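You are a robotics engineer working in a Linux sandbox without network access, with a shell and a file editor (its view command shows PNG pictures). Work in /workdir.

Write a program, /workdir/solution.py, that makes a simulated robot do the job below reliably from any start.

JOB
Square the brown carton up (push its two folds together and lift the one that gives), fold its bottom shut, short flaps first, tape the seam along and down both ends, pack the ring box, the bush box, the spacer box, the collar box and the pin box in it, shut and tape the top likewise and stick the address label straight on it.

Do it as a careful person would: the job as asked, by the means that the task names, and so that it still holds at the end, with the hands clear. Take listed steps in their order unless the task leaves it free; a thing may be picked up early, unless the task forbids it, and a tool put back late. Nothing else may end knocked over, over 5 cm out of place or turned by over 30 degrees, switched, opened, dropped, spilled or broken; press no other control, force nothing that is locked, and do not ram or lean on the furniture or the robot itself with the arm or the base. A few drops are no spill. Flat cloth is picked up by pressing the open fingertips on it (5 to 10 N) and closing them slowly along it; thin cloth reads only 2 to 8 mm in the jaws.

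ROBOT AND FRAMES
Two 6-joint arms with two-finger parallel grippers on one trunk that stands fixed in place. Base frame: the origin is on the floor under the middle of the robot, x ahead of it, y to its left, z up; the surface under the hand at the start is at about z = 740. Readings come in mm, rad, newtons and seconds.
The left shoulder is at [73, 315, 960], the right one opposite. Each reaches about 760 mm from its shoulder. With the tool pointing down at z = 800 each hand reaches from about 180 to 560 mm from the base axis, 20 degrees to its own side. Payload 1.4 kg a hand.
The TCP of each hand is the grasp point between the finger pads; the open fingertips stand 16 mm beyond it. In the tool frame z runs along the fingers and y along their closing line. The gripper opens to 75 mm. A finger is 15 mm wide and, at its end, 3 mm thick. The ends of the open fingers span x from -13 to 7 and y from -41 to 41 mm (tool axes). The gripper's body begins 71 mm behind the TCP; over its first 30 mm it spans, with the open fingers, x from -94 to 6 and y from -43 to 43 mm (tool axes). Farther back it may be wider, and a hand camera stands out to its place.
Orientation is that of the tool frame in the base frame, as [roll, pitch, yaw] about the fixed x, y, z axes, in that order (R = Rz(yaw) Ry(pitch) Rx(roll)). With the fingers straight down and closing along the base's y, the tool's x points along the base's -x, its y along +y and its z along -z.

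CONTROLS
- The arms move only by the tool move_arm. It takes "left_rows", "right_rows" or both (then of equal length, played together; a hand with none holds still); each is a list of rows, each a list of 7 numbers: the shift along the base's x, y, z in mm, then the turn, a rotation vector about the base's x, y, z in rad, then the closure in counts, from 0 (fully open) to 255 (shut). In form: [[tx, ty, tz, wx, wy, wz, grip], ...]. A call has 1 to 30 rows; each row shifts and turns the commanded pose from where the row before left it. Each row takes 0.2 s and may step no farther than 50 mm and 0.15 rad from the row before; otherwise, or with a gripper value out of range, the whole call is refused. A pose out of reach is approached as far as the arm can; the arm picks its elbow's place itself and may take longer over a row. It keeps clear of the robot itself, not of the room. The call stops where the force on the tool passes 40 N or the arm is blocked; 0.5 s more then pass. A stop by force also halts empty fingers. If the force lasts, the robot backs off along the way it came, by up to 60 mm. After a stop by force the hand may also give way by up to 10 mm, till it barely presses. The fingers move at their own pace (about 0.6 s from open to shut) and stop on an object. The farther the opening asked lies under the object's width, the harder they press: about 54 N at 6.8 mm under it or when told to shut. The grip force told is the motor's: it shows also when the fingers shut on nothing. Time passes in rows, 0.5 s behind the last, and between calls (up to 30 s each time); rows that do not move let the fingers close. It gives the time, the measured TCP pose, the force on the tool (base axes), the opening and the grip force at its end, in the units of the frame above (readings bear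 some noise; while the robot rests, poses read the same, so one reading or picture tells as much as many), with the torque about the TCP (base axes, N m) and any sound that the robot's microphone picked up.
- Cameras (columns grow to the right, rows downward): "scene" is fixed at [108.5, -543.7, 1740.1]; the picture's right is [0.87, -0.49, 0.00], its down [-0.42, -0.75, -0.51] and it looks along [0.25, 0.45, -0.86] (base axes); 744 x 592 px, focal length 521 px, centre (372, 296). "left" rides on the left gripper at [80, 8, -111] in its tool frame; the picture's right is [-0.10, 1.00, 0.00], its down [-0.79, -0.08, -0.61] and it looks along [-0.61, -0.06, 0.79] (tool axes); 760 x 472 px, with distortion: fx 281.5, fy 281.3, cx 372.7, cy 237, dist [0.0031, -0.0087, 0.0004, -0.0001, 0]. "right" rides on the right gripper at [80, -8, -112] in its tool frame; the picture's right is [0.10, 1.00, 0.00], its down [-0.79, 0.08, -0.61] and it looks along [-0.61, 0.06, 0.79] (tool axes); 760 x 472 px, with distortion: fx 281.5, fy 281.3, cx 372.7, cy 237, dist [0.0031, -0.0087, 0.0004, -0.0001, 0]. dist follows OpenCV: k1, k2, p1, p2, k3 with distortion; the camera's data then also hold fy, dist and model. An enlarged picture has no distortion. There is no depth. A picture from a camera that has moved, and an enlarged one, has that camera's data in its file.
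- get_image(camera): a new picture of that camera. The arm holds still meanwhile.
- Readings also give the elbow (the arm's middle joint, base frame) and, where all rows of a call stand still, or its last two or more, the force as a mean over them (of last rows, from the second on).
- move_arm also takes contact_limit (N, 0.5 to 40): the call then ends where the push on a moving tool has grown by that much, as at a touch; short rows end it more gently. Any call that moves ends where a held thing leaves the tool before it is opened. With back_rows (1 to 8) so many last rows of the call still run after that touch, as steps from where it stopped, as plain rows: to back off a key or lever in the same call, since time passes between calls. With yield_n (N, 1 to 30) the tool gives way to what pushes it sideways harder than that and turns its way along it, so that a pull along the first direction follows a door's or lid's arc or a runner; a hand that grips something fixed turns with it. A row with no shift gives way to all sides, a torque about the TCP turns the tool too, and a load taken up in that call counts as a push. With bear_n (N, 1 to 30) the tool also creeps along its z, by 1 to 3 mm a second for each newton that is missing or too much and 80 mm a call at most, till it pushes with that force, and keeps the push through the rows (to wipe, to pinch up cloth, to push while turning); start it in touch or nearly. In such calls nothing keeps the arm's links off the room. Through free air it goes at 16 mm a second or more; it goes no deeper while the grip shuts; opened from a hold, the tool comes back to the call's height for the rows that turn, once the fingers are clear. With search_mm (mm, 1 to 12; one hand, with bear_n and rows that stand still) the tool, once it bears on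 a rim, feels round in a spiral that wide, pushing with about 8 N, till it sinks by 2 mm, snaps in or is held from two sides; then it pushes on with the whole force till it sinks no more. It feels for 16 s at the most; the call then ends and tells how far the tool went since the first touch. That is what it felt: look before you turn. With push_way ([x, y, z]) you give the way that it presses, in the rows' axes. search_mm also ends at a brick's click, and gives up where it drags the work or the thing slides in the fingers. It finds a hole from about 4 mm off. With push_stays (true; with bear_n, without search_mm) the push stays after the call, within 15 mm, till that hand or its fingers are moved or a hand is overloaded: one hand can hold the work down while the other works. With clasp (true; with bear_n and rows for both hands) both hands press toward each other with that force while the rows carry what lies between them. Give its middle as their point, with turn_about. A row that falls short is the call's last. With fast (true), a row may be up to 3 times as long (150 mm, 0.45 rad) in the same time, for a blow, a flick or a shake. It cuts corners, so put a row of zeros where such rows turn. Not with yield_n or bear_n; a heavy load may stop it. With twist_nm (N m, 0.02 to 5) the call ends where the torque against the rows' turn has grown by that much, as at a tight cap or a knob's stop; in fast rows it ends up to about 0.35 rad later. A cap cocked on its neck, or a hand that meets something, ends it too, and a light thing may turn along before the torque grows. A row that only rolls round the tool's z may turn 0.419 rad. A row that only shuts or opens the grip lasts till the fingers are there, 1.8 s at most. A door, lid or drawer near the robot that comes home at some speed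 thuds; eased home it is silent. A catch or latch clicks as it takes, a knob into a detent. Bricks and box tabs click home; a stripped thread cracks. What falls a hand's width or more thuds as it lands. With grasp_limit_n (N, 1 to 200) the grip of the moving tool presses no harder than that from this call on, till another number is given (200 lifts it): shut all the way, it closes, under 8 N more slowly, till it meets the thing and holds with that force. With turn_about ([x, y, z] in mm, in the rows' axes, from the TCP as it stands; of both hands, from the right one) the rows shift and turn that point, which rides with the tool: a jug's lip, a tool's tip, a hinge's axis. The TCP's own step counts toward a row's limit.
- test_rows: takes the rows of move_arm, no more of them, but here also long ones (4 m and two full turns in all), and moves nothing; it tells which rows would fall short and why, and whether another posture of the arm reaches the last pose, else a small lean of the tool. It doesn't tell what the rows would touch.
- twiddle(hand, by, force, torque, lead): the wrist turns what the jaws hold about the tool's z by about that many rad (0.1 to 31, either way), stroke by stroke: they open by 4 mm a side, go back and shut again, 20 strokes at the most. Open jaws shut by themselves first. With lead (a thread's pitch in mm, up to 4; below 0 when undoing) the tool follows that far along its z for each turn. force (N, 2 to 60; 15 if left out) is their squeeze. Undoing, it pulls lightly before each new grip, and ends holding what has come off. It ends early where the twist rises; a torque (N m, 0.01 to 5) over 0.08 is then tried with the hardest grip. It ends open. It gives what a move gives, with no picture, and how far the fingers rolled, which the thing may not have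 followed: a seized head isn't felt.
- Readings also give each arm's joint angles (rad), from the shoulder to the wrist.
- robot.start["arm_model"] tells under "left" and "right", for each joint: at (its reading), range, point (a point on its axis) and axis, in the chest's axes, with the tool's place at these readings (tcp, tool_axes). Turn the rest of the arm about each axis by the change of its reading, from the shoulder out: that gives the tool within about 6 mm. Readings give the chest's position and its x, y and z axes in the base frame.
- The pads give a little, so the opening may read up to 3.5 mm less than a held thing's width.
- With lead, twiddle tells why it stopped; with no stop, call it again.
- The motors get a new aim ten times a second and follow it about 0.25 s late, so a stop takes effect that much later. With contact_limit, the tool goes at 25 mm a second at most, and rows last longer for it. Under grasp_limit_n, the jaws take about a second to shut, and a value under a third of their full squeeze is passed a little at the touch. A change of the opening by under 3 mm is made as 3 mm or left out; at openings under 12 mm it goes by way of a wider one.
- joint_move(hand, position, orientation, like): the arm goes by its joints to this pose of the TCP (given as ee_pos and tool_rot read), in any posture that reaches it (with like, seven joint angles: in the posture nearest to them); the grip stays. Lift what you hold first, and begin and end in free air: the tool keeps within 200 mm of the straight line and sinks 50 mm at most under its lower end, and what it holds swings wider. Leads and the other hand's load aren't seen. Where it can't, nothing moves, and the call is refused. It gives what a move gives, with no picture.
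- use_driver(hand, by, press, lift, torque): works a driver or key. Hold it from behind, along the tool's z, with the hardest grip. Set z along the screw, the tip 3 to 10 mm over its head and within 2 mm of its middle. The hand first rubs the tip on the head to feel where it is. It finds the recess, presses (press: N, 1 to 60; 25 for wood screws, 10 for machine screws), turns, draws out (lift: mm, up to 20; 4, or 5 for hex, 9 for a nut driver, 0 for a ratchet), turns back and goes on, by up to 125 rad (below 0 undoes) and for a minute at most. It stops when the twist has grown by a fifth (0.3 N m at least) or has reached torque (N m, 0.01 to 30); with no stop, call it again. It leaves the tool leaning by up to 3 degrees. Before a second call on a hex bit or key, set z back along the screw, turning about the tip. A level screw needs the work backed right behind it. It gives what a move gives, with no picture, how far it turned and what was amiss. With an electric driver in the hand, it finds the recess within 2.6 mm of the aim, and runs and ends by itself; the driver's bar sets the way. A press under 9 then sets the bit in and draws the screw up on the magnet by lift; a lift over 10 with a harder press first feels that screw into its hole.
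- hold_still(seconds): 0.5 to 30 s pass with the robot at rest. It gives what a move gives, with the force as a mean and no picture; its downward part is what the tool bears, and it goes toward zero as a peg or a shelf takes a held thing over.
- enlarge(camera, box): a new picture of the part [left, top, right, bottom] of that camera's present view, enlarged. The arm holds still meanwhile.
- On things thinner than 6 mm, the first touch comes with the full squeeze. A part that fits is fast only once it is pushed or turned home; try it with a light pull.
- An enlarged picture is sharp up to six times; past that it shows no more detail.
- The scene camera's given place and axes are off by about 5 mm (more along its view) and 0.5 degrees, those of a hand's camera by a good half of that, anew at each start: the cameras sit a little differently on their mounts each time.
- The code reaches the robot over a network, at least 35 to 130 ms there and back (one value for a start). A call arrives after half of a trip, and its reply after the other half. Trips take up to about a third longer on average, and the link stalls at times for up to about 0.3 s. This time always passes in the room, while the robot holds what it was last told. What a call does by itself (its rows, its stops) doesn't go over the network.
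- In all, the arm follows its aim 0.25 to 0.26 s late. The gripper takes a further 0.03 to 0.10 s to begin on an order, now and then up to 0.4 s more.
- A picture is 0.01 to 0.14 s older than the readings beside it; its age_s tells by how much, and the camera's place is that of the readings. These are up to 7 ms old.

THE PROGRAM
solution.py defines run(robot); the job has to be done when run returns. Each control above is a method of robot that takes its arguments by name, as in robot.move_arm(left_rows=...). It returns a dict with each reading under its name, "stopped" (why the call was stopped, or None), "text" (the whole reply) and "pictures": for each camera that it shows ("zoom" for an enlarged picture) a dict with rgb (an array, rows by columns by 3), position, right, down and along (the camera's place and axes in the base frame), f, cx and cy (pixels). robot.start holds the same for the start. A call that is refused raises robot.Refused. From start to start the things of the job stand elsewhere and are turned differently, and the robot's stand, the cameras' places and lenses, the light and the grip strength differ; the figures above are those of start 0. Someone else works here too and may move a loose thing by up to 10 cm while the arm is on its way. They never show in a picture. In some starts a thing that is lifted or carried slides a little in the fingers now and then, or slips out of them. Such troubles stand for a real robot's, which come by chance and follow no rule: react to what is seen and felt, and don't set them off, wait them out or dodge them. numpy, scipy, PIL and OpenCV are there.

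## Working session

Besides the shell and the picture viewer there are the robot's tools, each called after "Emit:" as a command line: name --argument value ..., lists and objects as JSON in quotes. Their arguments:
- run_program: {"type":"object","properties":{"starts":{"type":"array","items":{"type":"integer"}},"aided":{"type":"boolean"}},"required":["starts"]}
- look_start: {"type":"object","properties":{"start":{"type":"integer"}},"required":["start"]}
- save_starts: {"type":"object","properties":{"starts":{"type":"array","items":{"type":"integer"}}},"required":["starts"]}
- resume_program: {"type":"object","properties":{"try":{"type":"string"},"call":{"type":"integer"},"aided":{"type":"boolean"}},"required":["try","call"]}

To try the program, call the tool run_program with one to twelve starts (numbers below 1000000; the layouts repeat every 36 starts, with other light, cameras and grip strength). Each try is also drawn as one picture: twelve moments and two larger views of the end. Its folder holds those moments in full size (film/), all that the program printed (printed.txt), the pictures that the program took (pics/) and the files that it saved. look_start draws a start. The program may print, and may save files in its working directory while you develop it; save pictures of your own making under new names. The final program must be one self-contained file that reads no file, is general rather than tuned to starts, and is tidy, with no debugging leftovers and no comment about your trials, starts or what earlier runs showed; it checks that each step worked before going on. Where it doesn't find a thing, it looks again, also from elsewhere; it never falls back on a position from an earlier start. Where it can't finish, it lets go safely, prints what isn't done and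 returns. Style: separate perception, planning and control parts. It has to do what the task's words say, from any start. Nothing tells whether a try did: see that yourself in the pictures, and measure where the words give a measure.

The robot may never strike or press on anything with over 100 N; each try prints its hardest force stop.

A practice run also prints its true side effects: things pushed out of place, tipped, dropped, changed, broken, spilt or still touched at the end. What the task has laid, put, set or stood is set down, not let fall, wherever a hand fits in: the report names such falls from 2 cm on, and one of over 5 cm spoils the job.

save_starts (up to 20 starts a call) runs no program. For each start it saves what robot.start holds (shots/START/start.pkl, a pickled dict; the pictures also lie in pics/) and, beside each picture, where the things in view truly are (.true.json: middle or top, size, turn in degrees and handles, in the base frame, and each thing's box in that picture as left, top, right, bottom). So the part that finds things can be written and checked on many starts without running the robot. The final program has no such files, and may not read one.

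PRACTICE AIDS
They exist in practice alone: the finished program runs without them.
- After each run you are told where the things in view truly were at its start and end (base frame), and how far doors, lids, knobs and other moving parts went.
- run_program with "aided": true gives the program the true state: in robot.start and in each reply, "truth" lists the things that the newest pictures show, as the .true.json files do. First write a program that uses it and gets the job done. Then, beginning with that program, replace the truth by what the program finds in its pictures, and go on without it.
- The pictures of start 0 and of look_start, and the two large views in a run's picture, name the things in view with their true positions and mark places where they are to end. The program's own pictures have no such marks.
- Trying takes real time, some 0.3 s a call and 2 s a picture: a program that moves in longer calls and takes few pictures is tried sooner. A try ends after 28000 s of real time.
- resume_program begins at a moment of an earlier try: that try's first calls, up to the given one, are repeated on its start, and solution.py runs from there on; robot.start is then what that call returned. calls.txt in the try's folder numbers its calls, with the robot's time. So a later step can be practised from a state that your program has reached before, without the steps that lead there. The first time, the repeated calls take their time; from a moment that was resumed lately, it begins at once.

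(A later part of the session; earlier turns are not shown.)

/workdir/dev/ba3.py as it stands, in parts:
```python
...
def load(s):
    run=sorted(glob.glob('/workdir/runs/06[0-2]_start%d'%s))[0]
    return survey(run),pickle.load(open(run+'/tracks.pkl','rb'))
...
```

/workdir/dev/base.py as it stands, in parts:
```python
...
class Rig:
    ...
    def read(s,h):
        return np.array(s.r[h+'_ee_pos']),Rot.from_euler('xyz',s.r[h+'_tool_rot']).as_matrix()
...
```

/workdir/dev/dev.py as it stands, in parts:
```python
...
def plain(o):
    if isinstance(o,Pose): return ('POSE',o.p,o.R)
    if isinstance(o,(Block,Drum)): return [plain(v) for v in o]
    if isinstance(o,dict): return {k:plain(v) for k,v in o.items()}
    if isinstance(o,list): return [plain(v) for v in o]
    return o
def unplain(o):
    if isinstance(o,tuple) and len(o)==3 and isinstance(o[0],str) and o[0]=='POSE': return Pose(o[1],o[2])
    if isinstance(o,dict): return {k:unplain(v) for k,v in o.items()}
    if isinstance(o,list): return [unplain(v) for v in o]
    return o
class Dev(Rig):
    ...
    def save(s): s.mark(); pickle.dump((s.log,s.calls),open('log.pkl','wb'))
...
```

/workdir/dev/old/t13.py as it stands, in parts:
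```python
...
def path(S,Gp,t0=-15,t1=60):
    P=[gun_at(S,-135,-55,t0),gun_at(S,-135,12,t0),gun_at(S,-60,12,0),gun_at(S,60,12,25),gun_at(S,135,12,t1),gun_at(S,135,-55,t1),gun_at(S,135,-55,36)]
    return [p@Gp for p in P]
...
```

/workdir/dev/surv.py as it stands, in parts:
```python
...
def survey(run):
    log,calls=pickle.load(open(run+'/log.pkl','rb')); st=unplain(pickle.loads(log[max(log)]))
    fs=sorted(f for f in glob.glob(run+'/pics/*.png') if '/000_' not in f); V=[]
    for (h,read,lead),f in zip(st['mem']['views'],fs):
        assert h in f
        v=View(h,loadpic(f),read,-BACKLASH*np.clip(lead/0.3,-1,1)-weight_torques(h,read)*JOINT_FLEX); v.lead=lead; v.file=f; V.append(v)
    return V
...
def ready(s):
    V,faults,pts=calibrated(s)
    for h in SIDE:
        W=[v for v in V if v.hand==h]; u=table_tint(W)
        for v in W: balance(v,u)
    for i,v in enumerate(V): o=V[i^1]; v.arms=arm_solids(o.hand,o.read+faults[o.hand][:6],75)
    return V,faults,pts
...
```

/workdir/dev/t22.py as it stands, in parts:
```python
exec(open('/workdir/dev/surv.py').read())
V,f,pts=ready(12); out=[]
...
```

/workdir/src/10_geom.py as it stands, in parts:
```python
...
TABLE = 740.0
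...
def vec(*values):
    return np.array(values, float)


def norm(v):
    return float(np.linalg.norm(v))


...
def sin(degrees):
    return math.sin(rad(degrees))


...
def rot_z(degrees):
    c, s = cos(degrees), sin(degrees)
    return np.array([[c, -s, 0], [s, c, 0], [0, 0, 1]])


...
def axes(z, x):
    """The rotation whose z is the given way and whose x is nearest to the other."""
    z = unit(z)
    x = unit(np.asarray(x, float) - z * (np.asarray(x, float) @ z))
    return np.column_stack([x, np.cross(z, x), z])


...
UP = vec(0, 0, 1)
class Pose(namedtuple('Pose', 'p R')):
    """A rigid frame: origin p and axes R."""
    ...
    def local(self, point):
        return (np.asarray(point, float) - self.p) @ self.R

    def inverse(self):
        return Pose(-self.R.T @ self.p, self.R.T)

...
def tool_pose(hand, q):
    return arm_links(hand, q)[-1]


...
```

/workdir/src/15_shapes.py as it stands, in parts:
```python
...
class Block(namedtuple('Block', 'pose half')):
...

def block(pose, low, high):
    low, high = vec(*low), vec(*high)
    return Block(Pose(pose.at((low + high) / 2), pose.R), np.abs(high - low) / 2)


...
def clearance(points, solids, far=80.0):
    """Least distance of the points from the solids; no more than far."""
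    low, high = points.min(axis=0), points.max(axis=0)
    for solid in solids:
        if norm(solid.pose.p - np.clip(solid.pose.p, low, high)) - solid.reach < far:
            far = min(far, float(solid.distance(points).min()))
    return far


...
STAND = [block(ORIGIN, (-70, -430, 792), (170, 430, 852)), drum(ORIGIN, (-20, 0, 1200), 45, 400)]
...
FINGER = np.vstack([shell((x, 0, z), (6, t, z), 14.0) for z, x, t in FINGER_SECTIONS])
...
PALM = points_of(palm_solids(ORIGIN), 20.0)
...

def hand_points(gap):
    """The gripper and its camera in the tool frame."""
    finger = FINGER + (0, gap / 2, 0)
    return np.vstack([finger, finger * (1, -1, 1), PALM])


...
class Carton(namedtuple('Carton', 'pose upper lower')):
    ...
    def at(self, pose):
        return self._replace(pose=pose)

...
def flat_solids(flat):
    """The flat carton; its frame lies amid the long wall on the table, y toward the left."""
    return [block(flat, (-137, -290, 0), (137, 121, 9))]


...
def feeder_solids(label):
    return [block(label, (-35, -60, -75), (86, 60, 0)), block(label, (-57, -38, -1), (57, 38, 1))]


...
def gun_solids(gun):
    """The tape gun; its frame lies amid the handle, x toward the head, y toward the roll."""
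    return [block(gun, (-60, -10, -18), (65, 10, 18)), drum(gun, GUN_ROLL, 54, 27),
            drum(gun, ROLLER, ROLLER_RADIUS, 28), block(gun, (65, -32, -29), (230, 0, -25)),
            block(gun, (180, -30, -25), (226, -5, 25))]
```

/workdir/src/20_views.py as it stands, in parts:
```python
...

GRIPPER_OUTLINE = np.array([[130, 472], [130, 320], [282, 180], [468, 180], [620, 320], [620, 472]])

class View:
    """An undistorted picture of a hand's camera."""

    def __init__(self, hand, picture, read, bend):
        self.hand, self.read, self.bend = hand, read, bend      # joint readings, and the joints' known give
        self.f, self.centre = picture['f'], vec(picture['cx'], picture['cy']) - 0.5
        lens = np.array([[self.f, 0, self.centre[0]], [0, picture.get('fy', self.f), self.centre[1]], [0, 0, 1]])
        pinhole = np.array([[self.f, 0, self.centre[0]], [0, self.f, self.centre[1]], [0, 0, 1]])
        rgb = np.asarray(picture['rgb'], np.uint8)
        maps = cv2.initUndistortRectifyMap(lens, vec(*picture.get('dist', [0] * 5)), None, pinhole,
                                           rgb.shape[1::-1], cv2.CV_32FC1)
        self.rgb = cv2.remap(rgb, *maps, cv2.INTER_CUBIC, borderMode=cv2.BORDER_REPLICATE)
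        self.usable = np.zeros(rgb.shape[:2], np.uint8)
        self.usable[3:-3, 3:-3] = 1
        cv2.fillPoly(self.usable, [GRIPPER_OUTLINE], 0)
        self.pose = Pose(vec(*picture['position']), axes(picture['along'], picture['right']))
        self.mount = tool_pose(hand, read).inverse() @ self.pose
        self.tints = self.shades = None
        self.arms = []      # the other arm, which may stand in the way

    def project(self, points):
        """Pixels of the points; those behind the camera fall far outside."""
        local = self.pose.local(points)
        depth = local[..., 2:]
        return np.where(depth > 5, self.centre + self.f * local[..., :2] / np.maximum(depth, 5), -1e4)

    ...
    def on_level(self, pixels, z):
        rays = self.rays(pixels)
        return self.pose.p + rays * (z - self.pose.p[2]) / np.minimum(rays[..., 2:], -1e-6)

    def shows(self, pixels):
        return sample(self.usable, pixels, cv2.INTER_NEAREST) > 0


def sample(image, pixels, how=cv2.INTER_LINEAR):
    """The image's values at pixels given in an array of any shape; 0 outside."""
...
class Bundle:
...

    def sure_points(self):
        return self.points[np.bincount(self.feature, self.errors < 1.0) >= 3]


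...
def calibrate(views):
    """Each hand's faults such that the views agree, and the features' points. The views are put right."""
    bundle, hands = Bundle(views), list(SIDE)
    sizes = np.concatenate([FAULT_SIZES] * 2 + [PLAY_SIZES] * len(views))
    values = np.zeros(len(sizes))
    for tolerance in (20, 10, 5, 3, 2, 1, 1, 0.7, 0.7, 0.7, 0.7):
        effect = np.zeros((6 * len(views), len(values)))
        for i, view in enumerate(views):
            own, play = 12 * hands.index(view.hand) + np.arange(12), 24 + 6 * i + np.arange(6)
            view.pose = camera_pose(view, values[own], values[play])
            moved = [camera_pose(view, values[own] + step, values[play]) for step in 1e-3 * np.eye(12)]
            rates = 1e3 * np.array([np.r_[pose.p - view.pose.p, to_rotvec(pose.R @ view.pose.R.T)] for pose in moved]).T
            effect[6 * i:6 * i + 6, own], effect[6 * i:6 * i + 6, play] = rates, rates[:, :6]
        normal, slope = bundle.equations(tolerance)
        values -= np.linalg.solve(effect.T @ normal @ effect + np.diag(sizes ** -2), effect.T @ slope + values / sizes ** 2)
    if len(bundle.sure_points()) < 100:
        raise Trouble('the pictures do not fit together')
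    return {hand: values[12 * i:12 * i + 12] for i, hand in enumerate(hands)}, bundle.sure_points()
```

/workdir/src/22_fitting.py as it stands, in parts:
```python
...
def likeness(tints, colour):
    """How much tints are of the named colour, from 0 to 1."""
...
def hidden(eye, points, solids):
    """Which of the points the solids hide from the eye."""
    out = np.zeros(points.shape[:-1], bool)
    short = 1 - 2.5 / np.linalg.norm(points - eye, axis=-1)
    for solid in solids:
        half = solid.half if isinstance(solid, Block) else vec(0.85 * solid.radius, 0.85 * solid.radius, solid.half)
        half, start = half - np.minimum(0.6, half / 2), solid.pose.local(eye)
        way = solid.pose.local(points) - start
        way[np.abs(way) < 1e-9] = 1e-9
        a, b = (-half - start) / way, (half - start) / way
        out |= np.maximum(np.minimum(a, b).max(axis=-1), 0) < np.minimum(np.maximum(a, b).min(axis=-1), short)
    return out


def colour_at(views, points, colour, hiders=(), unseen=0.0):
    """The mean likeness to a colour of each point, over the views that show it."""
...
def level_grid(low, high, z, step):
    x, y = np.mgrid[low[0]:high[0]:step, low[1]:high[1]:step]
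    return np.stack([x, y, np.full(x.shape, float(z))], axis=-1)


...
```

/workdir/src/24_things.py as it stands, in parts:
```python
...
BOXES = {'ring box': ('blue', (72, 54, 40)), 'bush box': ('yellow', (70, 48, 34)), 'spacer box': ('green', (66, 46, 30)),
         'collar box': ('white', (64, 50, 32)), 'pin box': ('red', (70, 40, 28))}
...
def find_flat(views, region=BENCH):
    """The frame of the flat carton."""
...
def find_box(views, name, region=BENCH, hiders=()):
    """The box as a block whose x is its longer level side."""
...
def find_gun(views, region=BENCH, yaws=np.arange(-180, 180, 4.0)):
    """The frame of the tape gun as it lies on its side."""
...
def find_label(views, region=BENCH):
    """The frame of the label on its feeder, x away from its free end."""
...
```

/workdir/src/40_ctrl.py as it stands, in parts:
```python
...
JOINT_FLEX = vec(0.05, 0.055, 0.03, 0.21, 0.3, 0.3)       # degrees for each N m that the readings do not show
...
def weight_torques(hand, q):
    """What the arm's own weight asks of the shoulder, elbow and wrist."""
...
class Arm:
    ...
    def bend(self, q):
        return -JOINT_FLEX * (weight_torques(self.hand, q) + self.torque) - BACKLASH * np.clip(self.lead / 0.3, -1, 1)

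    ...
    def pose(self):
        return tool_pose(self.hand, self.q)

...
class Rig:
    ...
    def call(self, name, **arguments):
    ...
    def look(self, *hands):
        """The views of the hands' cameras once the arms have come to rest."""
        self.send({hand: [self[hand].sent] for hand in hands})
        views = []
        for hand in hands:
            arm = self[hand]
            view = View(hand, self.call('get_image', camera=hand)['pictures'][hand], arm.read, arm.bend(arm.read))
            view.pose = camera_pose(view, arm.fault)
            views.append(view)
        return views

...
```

View /workdir/view/a.png

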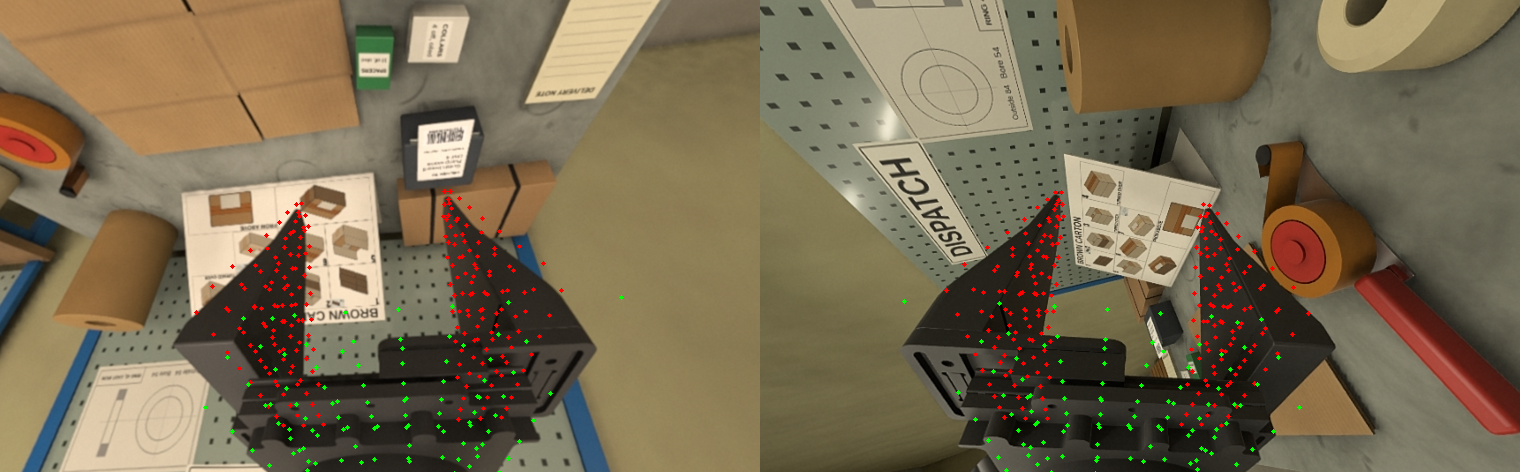

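```bash
cd /workdir; python3 - <<'E'
import re
p='src/20_views.py'; s=open(p).read()
s=s.replace("GRIPPER_OUTLINE = np.array([[130, 472], [130, 320], [282, 180], [468, 180], [620, 320], [620, 472]])",
"GRIPPER_OUTLINE = np.array([[130, 472], [130, 322], [620, 322], [620, 472]])      # its body, in pixels")
s=s.replace("def __init__(self, hand, picture, read, bend):","def __init__(self, hand, picture, read, bend, gap):")
s=s.replace("""        self.usable = np.zeros(rgb.shape[:2], np.uint8)
        self.usable[3:-3, 3:-3] = 1
        cv2.fillPoly(self.usable, [GRIPPER_OUTLINE], 0)
        self.pose = Pose(vec(*picture['position']), axes(picture['along'], picture['right']))
        self.mount = tool_pose(hand, read).inverse() @ self.pose
""","""        self.pose = Pose(vec(*picture['position']), axes(picture['along'], picture['right']))
        self.mount = tool_pose(hand, read).inverse() @ self.pose
        self.usable = np.zeros(rgb.shape[:2], np.uint8)
        self.usable[3:-3, 3:-3] = 1
        cv2.fillPoly(self.usable, [GRIPPER_OUTLINE], 0)
        for finger in finger_points(gap):
            outline = cv2.convexHull(np.int32(self.project(tool_pose(hand, read).at(finger))))
            cv2.fillPoly(self.usable, [outline], 0)
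            cv2.polylines(self.usable, [outline], True, 0, 16)
""")
s=s.replace('''    def sure_points(self):
        return self.points[np.bincount(self.feature, self.errors < 1.0) >= 3]
''','''    def sights(self):
        """The lines of sight (eye, point) to the features that three or more views agree on."""
        good = self.errors < 1.0
        good &= np.bincount(self.feature, good)[self.feature] >= 3
        return np.array([view.pose.p for view in self.views])[self.view[good]], self.points[self.feature[good]]
''')
s=s.replace("and the features' points. The views","and their lines of sight. The views")
s=s.replace("if len(bundle.sure_points()) < 100:","if len(bundle.sights()[0]) < 400:").replace("bundle.sure_points()","bundle.sights()")
open(p,'w').write(s)
p='src/15_shapes.py'; s=open(p).read()
s=s.replace('''def hand_points(gap):
    """The gripper and its camera in the tool frame."""
    finger = FINGER + (0, gap / 2, 0)
    return np.vstack([finger, finger * (1, -1, 1), PALM])
''','''def finger_points(gap):
    finger = FINGER + (0, gap / 2, 0)
    return [finger, finger * (1, -1, 1)]


def hand_points(gap):
    """The gripper and its camera in the tool frame."""
    return np.vstack(finger_points(gap) + [PALM])
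''')
s=s.replace('''def block(pose, low, high):''','''class Relief:
    """Things of unknown shape, as heights over a grid of cells."""

    def __init__(self, corner, cell, heights):
        self.corner, self.cell, self.heights = corner, cell, heights
        empty = heights[..., None] <= cell * np.arange(60)
        self.field = cell * (ndimage.distance_transform_edt(empty) - ndimage.distance_transform_edt(~empty) - empty + 0.5)
        self.pose, self.reach = Pose(corner, np.eye(3)), math.inf

    def distance(self, points):
        return ndimage.map_coordinates(self.field, ((points - self.corner) / self.cell).T, order=1, mode='nearest').T


def block(pose, low, high):''')
open(p,'w').write(s)
p='src/40_ctrl.py'; s=open(p).read()
s=s.replace("""            view = View(hand, self.call('get_image', camera=hand)['pictures'][hand], arm.read, arm.bend(arm.read))
""","""            picture = self.call('get_image', camera=hand)['pictures'][hand]
            view = View(hand, picture, arm.read, arm.bend(arm.read), arm.opening)
""")
open(p,'w').write(s)
p='src/22_fitting.py'; s=open(p).read()
s=s.replace("    for solid in solids:\n        half = solid.half if","    for solid in (solid for solid in solids if not isinstance(solid, Relief)):\n        half = solid.half if")
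open(p,'w').write(s)
p='dev/surv.py'; s=open(p).read()
s=s.replace("weight_torques(h,read)*JOINT_FLEX)","weight_torques(h,read)*JOINT_FLEX,75)")
open(p,'w').write(s)
E
cat >> src/24_things.py <<'E'


def table_edge(views, middle, way, length, reach):
    """The line (a point, and its yaw) near middle and about along way where the table's colour ends most clearly."""
    across = np.cross(UP, way)
    steps, offsets = np.arange(-length / 2, length / 2, 8.0), np.arange(-reach - 50, reach + 51, 2.0)
    points = middle + steps[:, None, None] * way + offsets[:, None] * across
    total, count = 0, 2.0
    for view in views:
        pixels = view.project(points)
        shown = view.shows(pixels) & ~hidden(view.pose.p, points, view.arms)
        tints, both = sample(view.tints, pixels) * (2, 2, 1), (shown[:, 4:] & shown[:, :-4])[..., None]
        total, count = total + both * np.clip(tints[:, 4:] - tints[:, :-4], -0.15, 0.15), count + both
    change, rows = total / count, np.arange(len(steps))[:, None]
    columns = np.flatnonzero(np.abs(offsets[2:-2]) <= reach)
    options = []
    for turn in np.arange(-4, 4.1, 0.2):
        line = change[rows, columns + np.rint(steps * sin(turn) / 2).astype(int)[:, None]]
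        parts = sum(np.linalg.norm(part.sum(axis=0), axis=-1) ** 0.5 for part in np.array_split(line, 6))
        options.append((parts.max(), offsets[2:-2][columns[parts.argmax()]], turn))
    _, offset, turn = max(options)
    return middle + offset * across, turn


def find_table(views):
    """The table's top as a thin block."""
    front, yaw = table_edge(views, vec(255, 0, TABLE), vec(0, 1, 0), 1040, 125)
    frame = Pose(front, rot_z(yaw))
    left, right = (frame.local(table_edge(views, frame.at(190, y, 0), frame.R[:, 0], 340, 95)[0])[1] for y in (600, -600))
    return block(frame, (0, right, -30), (900, left, 0))


def on_table(table, points):
    """How far within the table's edges the points lie."""
    return (table.half - np.abs(table.pose.local(points)))[..., :2].min(axis=-1)


def find_relief(views, sights, table, known):
    """Whatever else stands on the table: as high as no bare table and no feature is seen through it."""
    corner, cell = vec(100, -760, TABLE), 8.0
    grid = level_grid(corner, (940, 760), TABLE, cell)
    suspect = (colour_at(views, grid, 'table') < 0.25) & (on_table(table, grid) > 12)
    for solid in known:
        suspect &= solid.distance(grid + (0, 0, solid.pose.p[2] - TABLE)) > 18
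    standing = ndimage.binary_opening(suspect, np.ones((3, 3)))
    heights = np.zeros(standing.shape)
    for level in (12, 24, 40, 56, 72, 88, 104, 128, 160, 200, 250, 320):
        heights[standing] = level
        points, votes = grid[standing] + level * UP, 0
        for view in views:
            pixels = view.project(points)
            votes += (likeness(sample(view.tints, pixels), 'table') * view.shows(pixels)
                      * (on_table(table, view.on_level(pixels, TABLE)) > 10) * ~hidden(view.pose.p, points, view.arms)) > 0.8
        standing[standing] = votes < 2
    eyes, points = sights
    line = (points + np.linspace(0.005, 0.6, 70)[:, None, None] * (eyes - points) - corner).reshape(-1, 3)
    index = np.rint(line[:, :2] / cell).astype(int)
    inside = ((index >= 0) & (index < heights.shape)).all(axis=1)
    ceiling = np.full(heights.shape, np.inf)
    np.minimum.at(ceiling, tuple(index[inside].T), line[inside, 2])
    heights = np.minimum(heights, np.maximum(ndimage.minimum_filter(ceiling, 3) + cell, 12))
    return Relief(corner, cell, ndimage.grey_dilation(ndimage.grey_opening(heights, 3), footprint=ndimage.generate_binary_structure(2, 1)))
E
rm -f runs/06*/cal.pkl
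cat > dev/t23.py <<'E'
exec(open('/workdir/dev/surv.py').read())
tiles=[]
for s in map(int,sys.argv[1:]):
    V,f,sights=ready(s); t=time.time(); ff='view/found%d.pkl'%s
    if not os.path.exists(ff):
        R={'K':find_flat(V),'F':find_label(V),'G':find_gun(V)}
        for n in BOXES: B=find_box(V,n,hiders=feeder_solids(R['F'])); R[n]=B and B.pose
        pickle.dump(plain(R),open(ff,'wb'))
    R=unplain(pickle.load(open(ff,'rb'))); t=time.time()
    known=flat_solids(R['K'])+feeder_solids(R['F'])+gun_solids(R['G'])+[Block(R[n],vec(*BOXES[n][1])/2) for n in BOXES if R[n]]
    T=find_table(V); t1=time.time(); Rl=find_relief(V,sights,T,known); print(s,T.pose.at(-450,0,0),T.pose.yaw,T.half*2,'%.1f %.1f'%(t1-t,time.time()-t1))
    pickle.dump((plain(T),Rl.heights),open('view/relief%d.pkl'%s,'wb'))
    im=cv2.applyColorMap(np.uint8(np.clip(Rl.heights*255/320,0,255)),cv2.COLORMAP_TURBO)[...,::-1].copy(); im[Rl.heights==0]=255
    im=cv2.resize(im,None,fx=3,fy=3,interpolation=cv2.INTER_NEAREST); px=lambda P: np.int32((P[:,1::-1]-Rl.corner[1::-1])/8*3+1)
    for k in known+[T]: cv2.polylines(im,[cv2.convexHull(px(k.points(20)))],True,(0,0,0),1)
    tiles.append(im[::-1,::-1])
while len(tiles)%3: tiles.append(tiles[0]*0)
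Image.fromarray(np.vstack([np.hstack(tiles[i:i+3]) for i in range(0,len(tiles),3)])).save('view/a.png')
E
rm view/found*.pkl; (python3 dev/t23.py 0 1 2 3 4 5 6 7 9 10 11 > /tmp/a.txt 2>&1 &) ; sleep 5; timeout 570 python3 dev/t23.py 8 12 13 14 16 17 18 19 21 22 23; cat /tmp/a.txt
```

```text
8 [180.  48. 725.] 3.552713678800501e-15 [ 900. 1194.   30.] 3.0 3.3
12 [277.3  52.  725. ] 0.8000000000000043 [ 900. 1186.   30.] 2.6 3.1
13 [170.  48. 725.] 3.552713678800501e-15 [ 900. 1194.   30.] 2.0 3.2
14 [323.9   5.  725. ] 1.4000000000000048 [ 900. 1192.   30.] 2.2 1.4
16 [136.   1. 725.] 0.8000000000000043 [ 900. 1196.   30.] 1.9 3.2
17 [292.   6. 725.] 0.4000000000000039 [ 900. 1194.   30.] 2.0 1.6
18 [268.  -1. 725.] -0.19999999999999662 [ 900. 1196.   30.] 2.1 1.9
19 [272.  -2. 725.] -0.7999999999999972 [ 900. 1190.   30.] 2.0 2.2
21 [281.6 -45.  725. ] 2.0000000000000053 [ 900. 1188.   30.] 1.8 1.5
22 [223.6 -50.  725. ] 1.800000000000005 [ 900. 1198.   30.] 1.6 1.8
23 [169.4 -55.  725. ] -0.599999999999997 [ 900. 1204.   30.] 2.0 2.7
0 [224.   7. 725.] 0.4000000000000039 [ 900. 1200.   30.] 1.8 2.1
1 [290.2   3.  725. ] -3.5999999999999996 [ 900. 1200.   30.] 2.7 1.5
2 [272.   0. 725.] -1.5999999999999979 [ 900. 1186.   30.] 2.8 3.1
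3 [229.9   5.  725. ] 1.600000000000005 [ 900. 1192.   30.] 2.6 2.5
4 [270.  -3. 725.] 3.552713678800501e-15 [ 900. 1200.   30.] 2.1 2.5
5 [260.4  57.  725. ] 1.600000000000005 [ 900. 1200.   30.] 2.4 2.4
6 [274. -52. 725.] 3.552713678800501e-15 [ 900. 1190.   30.] 2.0 2.0
7 [275.9   4.  725. ] 1.4000000000000048 [ 900. 1194.   30.] 2.0 2.0
9 [177.9   4.  725. ] 1.0000000000000044 [ 900. 1194.   30.] 2.1 3.2
10 [219.3 -95.  725. ] -0.3999999999999968 [ 900. 1200.   30.] 1.8 2.4
11 [271.5  11.  725. ] 2.600000000000006 [ 900. 1196.   30.] 1.5 1.4
```

View /workdir/view/a.png

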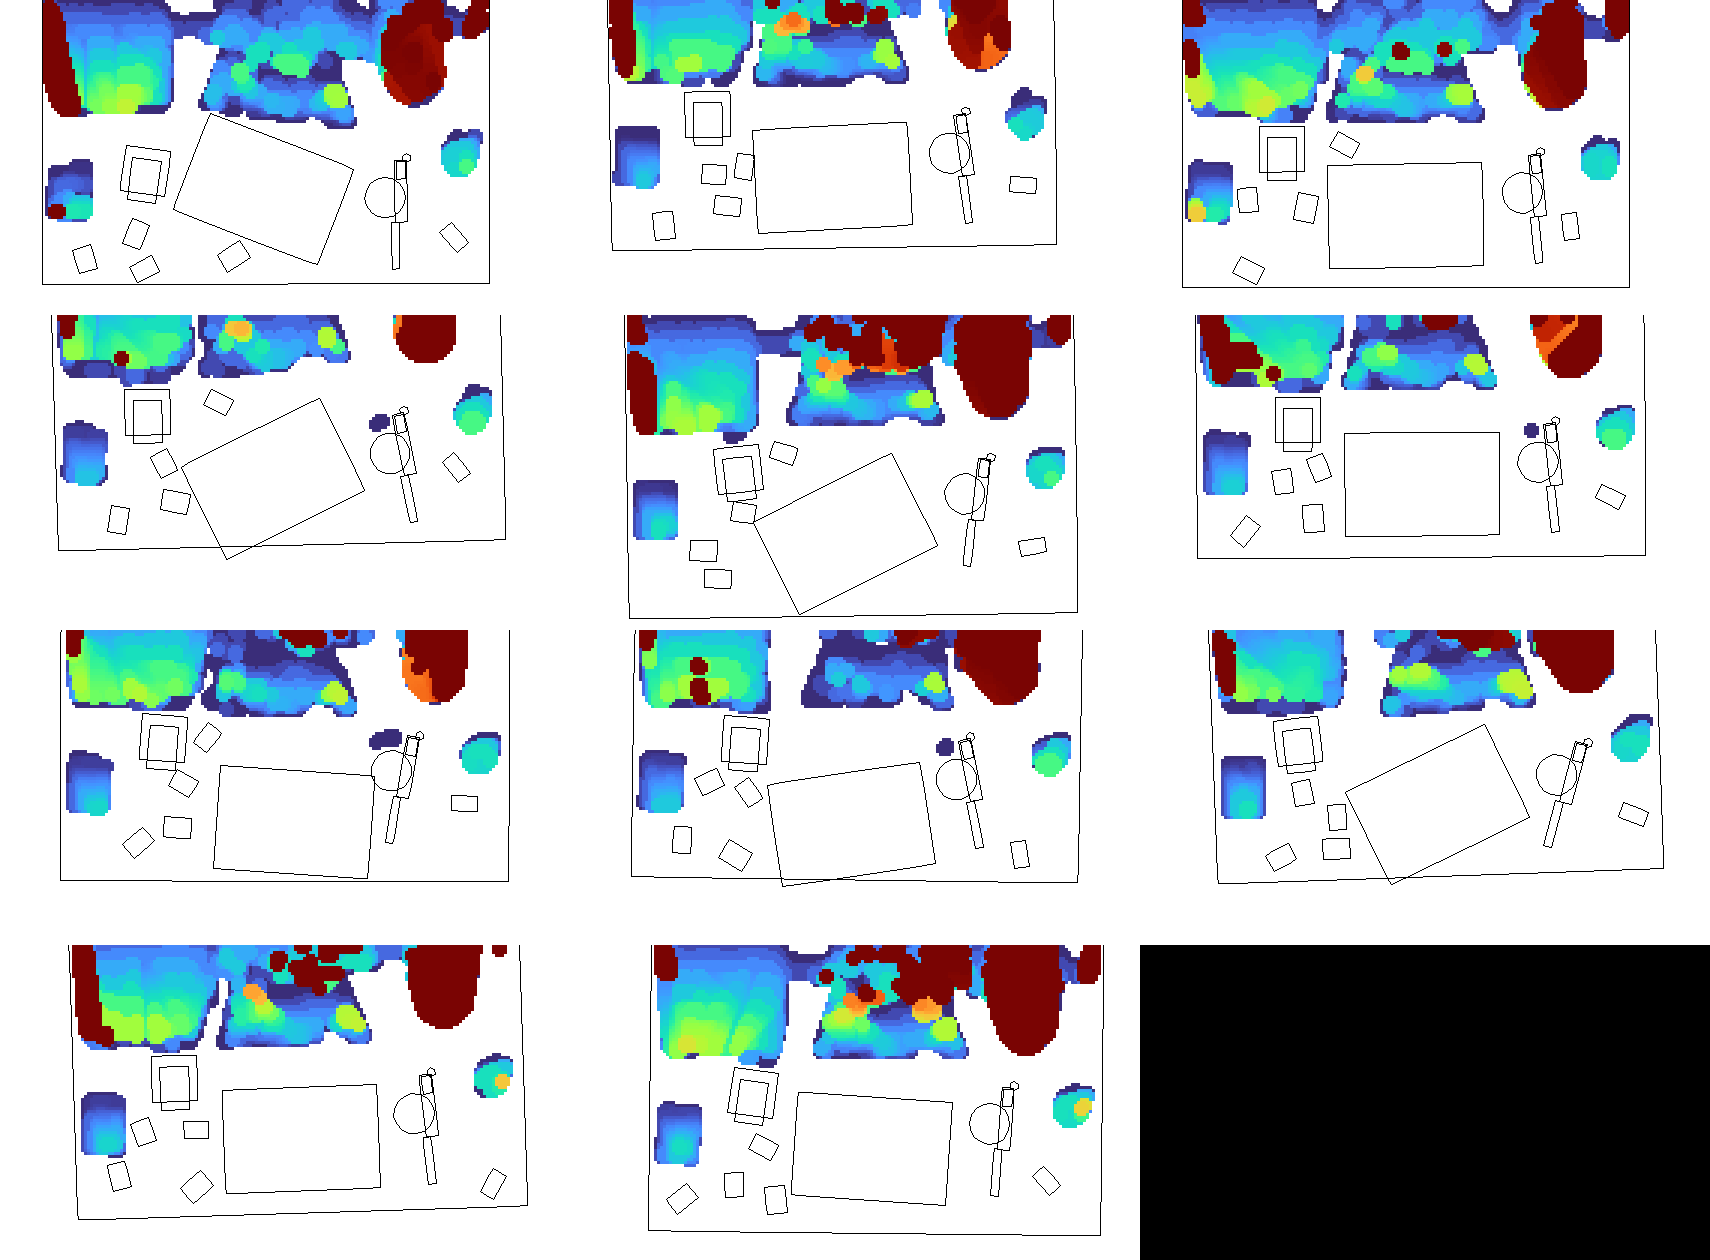

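```bash
cd /workdir; python3 - <<'E'
p='src/24_things.py'; s=open(p).read()
a=s.index("    heights = np.zeros(standing.shape)"); b=s.index("    eyes, points = sights")
s=s[:a]+'''    heights, (parts, count) = np.zeros(standing.shape), ndimage.label(standing)
    areas = np.bincount(parts[standing], minlength=count + 1)
    bare = [cv2.erode(np.uint8(likeness(view.tints, 'table') * (view.tints[..., 2] < 0.12) > 0.7) & view.usable, np.ones((7, 7)))
            for view in views]
    for level in (12, 24, 40, 56, 72, 88, 104, 128, 160, 200, 250, 320):
        heights[standing] = level
        points = grid[standing] + level * UP
        standing[standing] = sum(sample(mask, view.project(points), cv2.INTER_NEAREST) * ~hidden(view.pose.p, points, view.arms)
                                 for view, mask in zip(views, bare)) < 2
        standing &= ((np.bincount(parts[standing], minlength=count + 1) > 0.6 * areas) | (areas > 400))[parts]
'''+s[b:]
s=s.replace("vec(255, 0, TABLE), vec(0, 1, 0), 1040, 125)","vec(240, 0, TABLE), vec(0, 1, 0), 1040, 140)")
s=s.replace("np.linspace(0.005, 0.6, 70)","np.linspace(0.01, 0.6, 70)")
s=s.replace("np.maximum(ndimage.minimum_filter(ceiling, 3) + cell, 12))","np.maximum(ndimage.minimum_filter(ceiling, 3) + 1.5 * cell, 12))")
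s=s.replace("> 18\n","> 24\n")
open(p,'w').write(s)
E
timeout 570 python3 dev/t23.py 8 12 13 14 16 17 18 19 21 22 23 0
```

```text
8 [180.  48. 725.] 3.552713678800501e-15 [ 900. 1194.   30.] 2.0 2.6
12 [277.3  52.  725. ] 0.8000000000000043 [ 900. 1186.   30.] 2.1 2.2
13 [170.  48. 725.] 3.552713678800501e-15 [ 900. 1194.   30.] 2.2 2.9
14 [323.9   5.  725. ] 1.4000000000000048 [ 900. 1192.   30.] 2.2 1.9
16 [136.   1. 725.] 0.8000000000000043 [ 900. 1196.   30.] 2.1 2.7
17 [292.   6. 725.] 0.4000000000000039 [ 900. 1194.   30.] 2.3 2.0
18 [268.  -1. 725.] -0.19999999999999662 [ 900. 1196.   30.] 2.1 2.2
19 [272.  -2. 725.] -0.7999999999999972 [ 900. 1190.   30.] 2.1 2.1
21 [281.6 -45.  725. ] 2.0000000000000053 [ 900. 1188.   30.] 2.2 2.1
22 [223.6 -50.  725. ] 1.800000000000005 [ 900. 1198.   30.] 2.1 2.4
23 [169.4 -55.  725. ] -0.599999999999997 [ 900. 1204.   30.] 2.1 2.8
0 [224.   7. 725.] 0.4000000000000039 [ 900. 1200.   30.] 1.9 2.3
```

View /workdir/view/a.png

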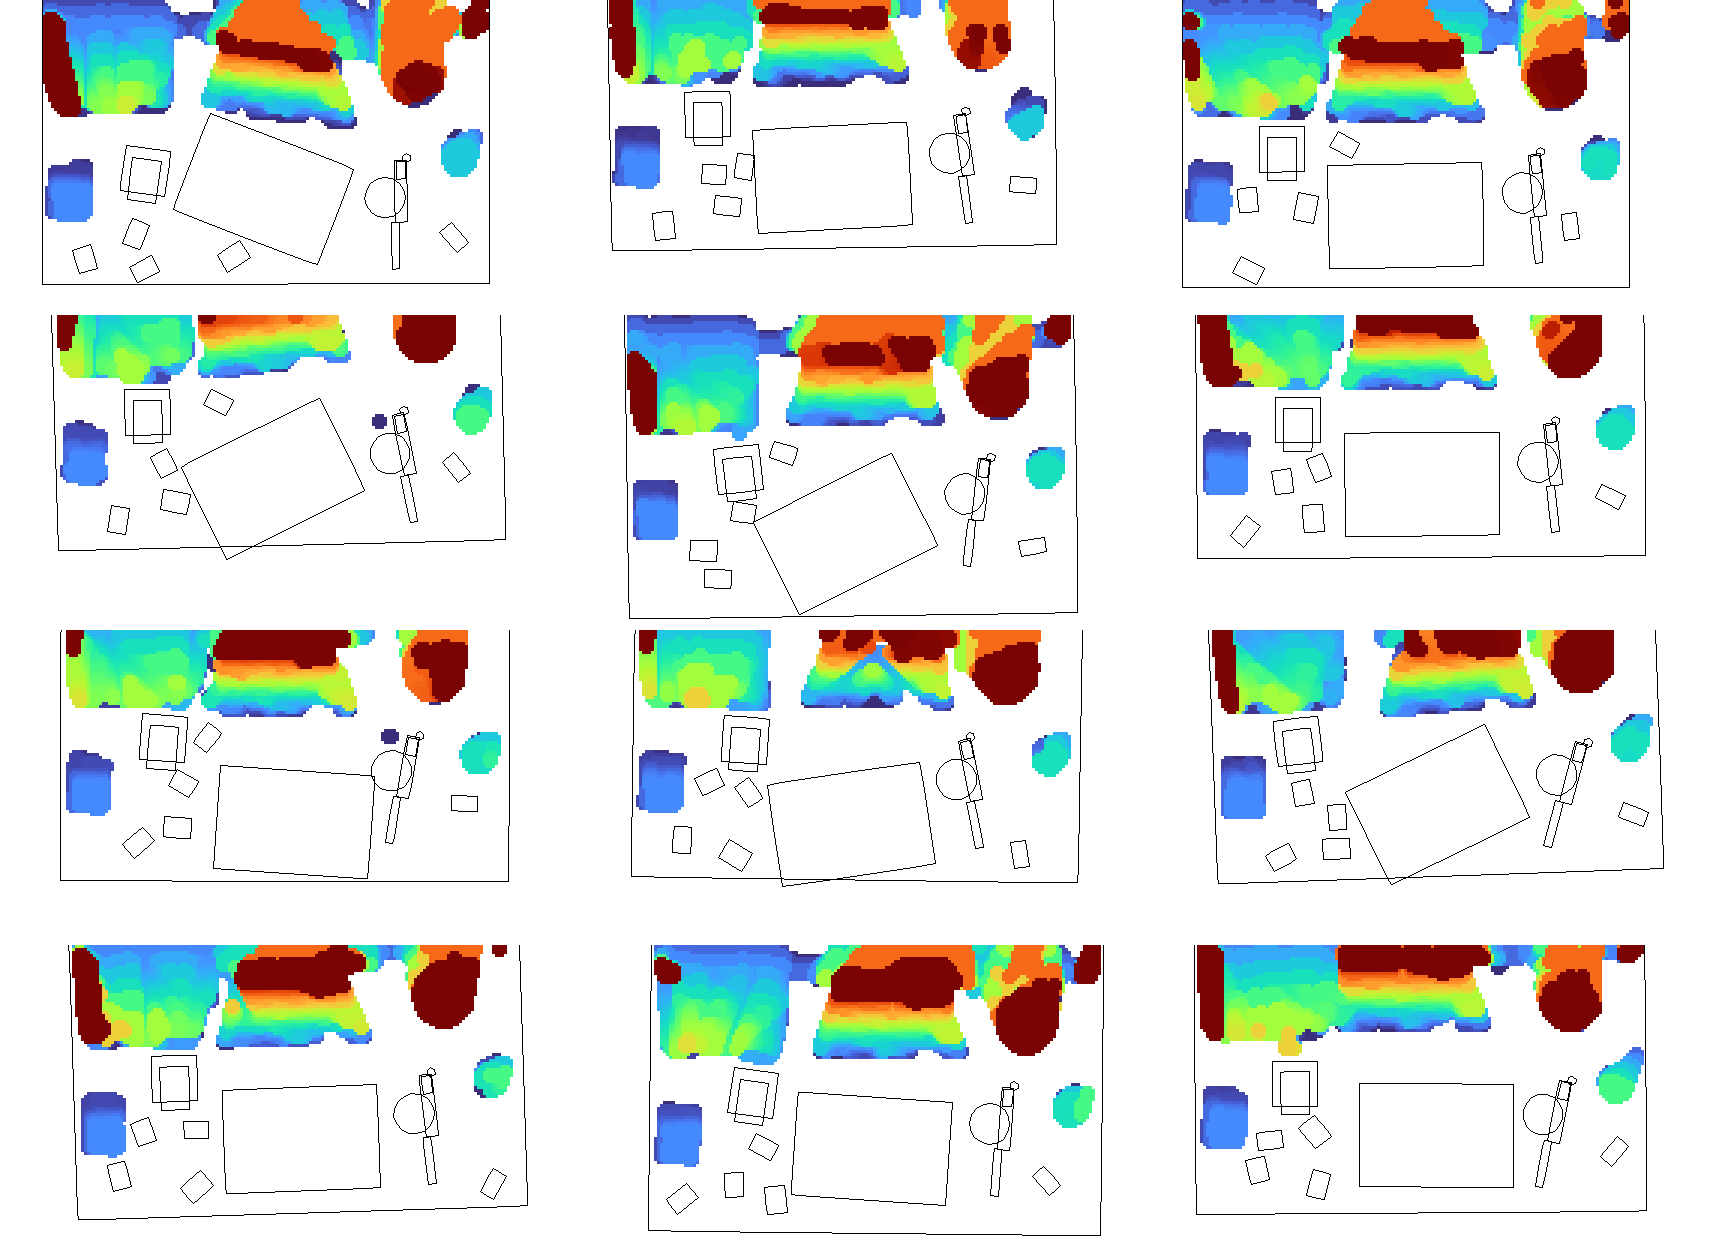

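```bash
cd /workdir; python3 - <<'E'
p='src/24_things.py'; s=open(p).read()
s=s.replace("""        shown = view.shows(pixels) & ~hidden(view.pose.p, points, view.arms)
""","""        shown = view.shows(pixels) & ~hidden(view.pose.p, points, view.arms + [STAND[0]._replace(half=STAND[0].half + 15)])
""")
s=s.replace("""    areas = np.bincount(parts[standing], minlength=count + 1)
""","""    areas = np.bincount(parts[standing], minlength=count + 1)
    standing &= areas[parts] > 25
""")
s=s.replace("""    heights = np.minimum(heights, np.maximum(ndimage.minimum_filter(ceiling, 3) + 1.5 * cell, 12))
""","""    heights = np.minimum(heights, np.maximum(ndimage.grey_closing(ndimage.minimum_filter(ceiling, 3), 6) + cell, 12))
""")
open(p,'w').write(s)
E
(python3 dev/t23.py 1 2 3 4 5 6 7 9 10 11 > /tmp/a.txt 2>&1 &) ; sleep 8; timeout 570 python3 dev/t23.py 8 12 13 14 16 17 18 19 21 22 23 0 | cut -c1-70; cut -c1-70 /tmp/a.txt
```

```text
8 [182.  50. 725.] 3.552713678800501e-15 [ 900. 1190.   30.] 2.2 2.9
12 [277.3  52.  725. ] 0.8000000000000043 [ 900. 1186.   30.] 2.4 2.7
13 [229.5  45.  725. ] 0.6000000000000041 [ 900. 1192.   30.] 2.4 2.9
14 [323.9   5.  725. ] 1.4000000000000048 [ 900. 1192.   30.] 2.3 1.6
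16 [176.   1. 725.] 1.0000000000000044 [ 900. 1196.   30.] 2.5 2.7
17 [292.   6. 725.] 0.4000000000000039 [ 900. 1194.   30.] 2.4 2.0
18 [268.  -1. 725.] -0.19999999999999662 [ 900. 1196.   30.] 2.9 2.2
19 [272.  -2. 725.] -0.7999999999999972 [ 900. 1190.   30.] 2.3 2.4
21 [281.6 -45.  725. ] 2.0000000000000053 [ 900. 1188.   30.] 2.4 2.1
22 [223.6 -50.  725. ] 1.800000000000005 [ 900. 1198.   30.] 2.3 2.6
23 [256.9 -44.9 725. ] -4.0 [ 900. 1204.   30.] 2.3 2.8
0 [224.   7. 725.] 0.4000000000000039 [ 900. 1200.   30.] 2.1 2.3
1 [290.2   3.  725. ] -3.5999999999999996 [ 900. 1200.   30.] 2.1 1.9
2 [272.   0. 725.] -1.5999999999999979 [ 900. 1186.   30.] 2.5 2.4
3 [229.9   5.  725. ] 1.600000000000005 [ 900. 1192.   30.] 2.4 2.5
4 [270.  -3. 725.] 3.552713678800501e-15 [ 900. 1200.   30.] 3.0 2.1
5 [260.4  57.  725. ] 1.600000000000005 [ 900. 1200.   30.] 2.1 2.5
6 [274. -52. 725.] 3.552713678800501e-15 [ 900. 1190.   30.] 2.0 2.2
7 [275.9   4.  725. ] 1.4000000000000048 [ 900. 1194.   30.] 2.1 2.1
9 [177.9   4.  725. ] 1.0000000000000044 [ 900. 1194.   30.] 2.2 2.9
10 [219.3 -95.  725. ] -0.3999999999999968 [ 900. 1200.   30.] 2.1 2.4
11 [271.5  11.  725. ] 2.600000000000006 [ 900. 1196.   30.] 2.1 2.3
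```

View /workdir/view/a.png

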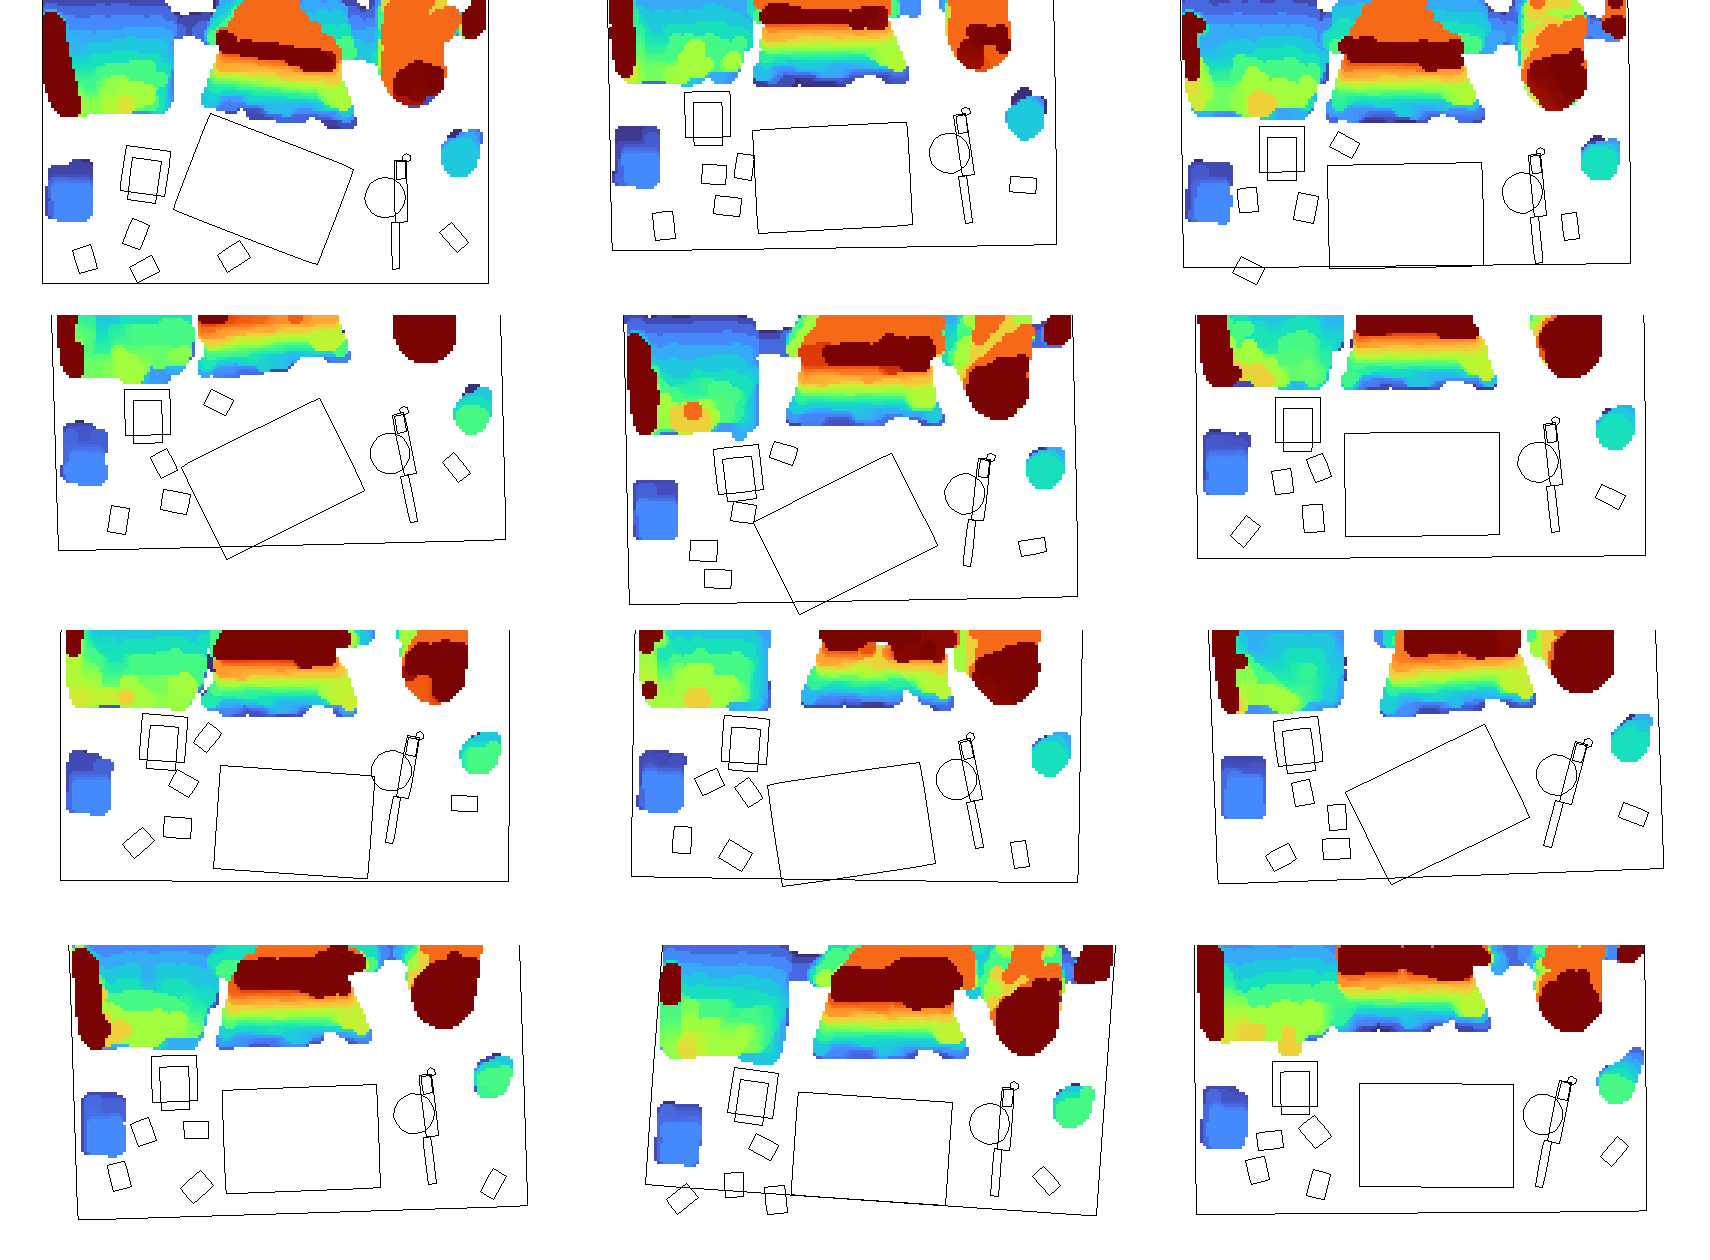

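```bash
cd /workdir; python3 - <<'E'
p='src/24_things.py'; s=open(p).read()
s=s.replace("def table_edge(views, middle, way, length, reach):","def table_edge(views, hiders, middle, way, length, reach):")
s=s.replace("view.arms + [STAND[0]._replace(half=STAND[0].half + 15)])","view.arms + hiders)")
s=s.replace("total, count = 0, 2.0","total, count = 0, 1.0")
s=s.replace('''def find_table(views):
    """The table's top as a thin block."""
    front, yaw = table_edge(views, vec''','''def find_table(views, known):
    """The table's top as a thin block."""
    hiders = [solid._replace(half=solid.half + 8) for solid in known + STAND if isinstance(solid, Block)]
    front, yaw = table_edge(views, hiders, vec''')
s=s.replace("""    left, right = (frame.local(table_edge(views, frame.at(190, y, 0), frame.R[:, 0], 340, 95)[0])[1] for y in (600, -600))
""","""    left, right = (frame.local(table_edge(views, hiders, frame.at(190, y, 0), frame.R[:, 0], 340, 120)[0])[1]
                   for y in (600, -600))
""")
s=s.replace("""    short = 1 - 2.5""","""    short = 1 - 2.5""")
open(p,'w').write(s)
E
sed -i 's/T=find_table(V);/T=find_table(V,known);/' dev/t23.py
(python3 dev/t23.py 1 2 3 4 5 6 7 9 10 11 0 > /tmp/a.txt 2>&1 &) ; sleep 3; timeout 570 python3 dev/t23.py 8 12 13 14 16 17 18 19 21 22 23 | awk '{print $1,$2,$3,substr($5,1,4),$8,$(NF-1)}'; sleep 5; awk '{print $1,$2,$3,substr($5,1,4),$8}' /tmp/a.txt
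```

```text
8 [179.8 48. ] 900. 4.0
12 [277.3 51. ] 900. 4.0
13 [172. 48. 3.55 1192. 4.1
14 [323.9 4. ] 900. 4.1
16 [176. 0. 1.20 1196. 4.2
17 [292. 6. 0.40 1192. 4.2
18 [268. -1. -0.3 1198. 4.1
19 [272. -3. -0.7 1190. 4.2
21 [281.6 -45. ] 900. 4.1
22 [223.4 -49. ] 900. 4.4
23 [169.6 -55. ] 900. 4.3
1 [314. -7. -0.3 1198.
2 [ 268.8 725. [
3 [229.8 6. ] 900.
4 [270. -3. 3.55 1198.
5 [260.4 57. ] 900.
6 [274. -51. 3.55 1190.
7 [273.9 4. ] 900.
9 [179.9 4. ] 900.
10 [ 219.3 725. [
11 [271.5 12. ] 900.
0 [224. 6. 0.40 1200.
```

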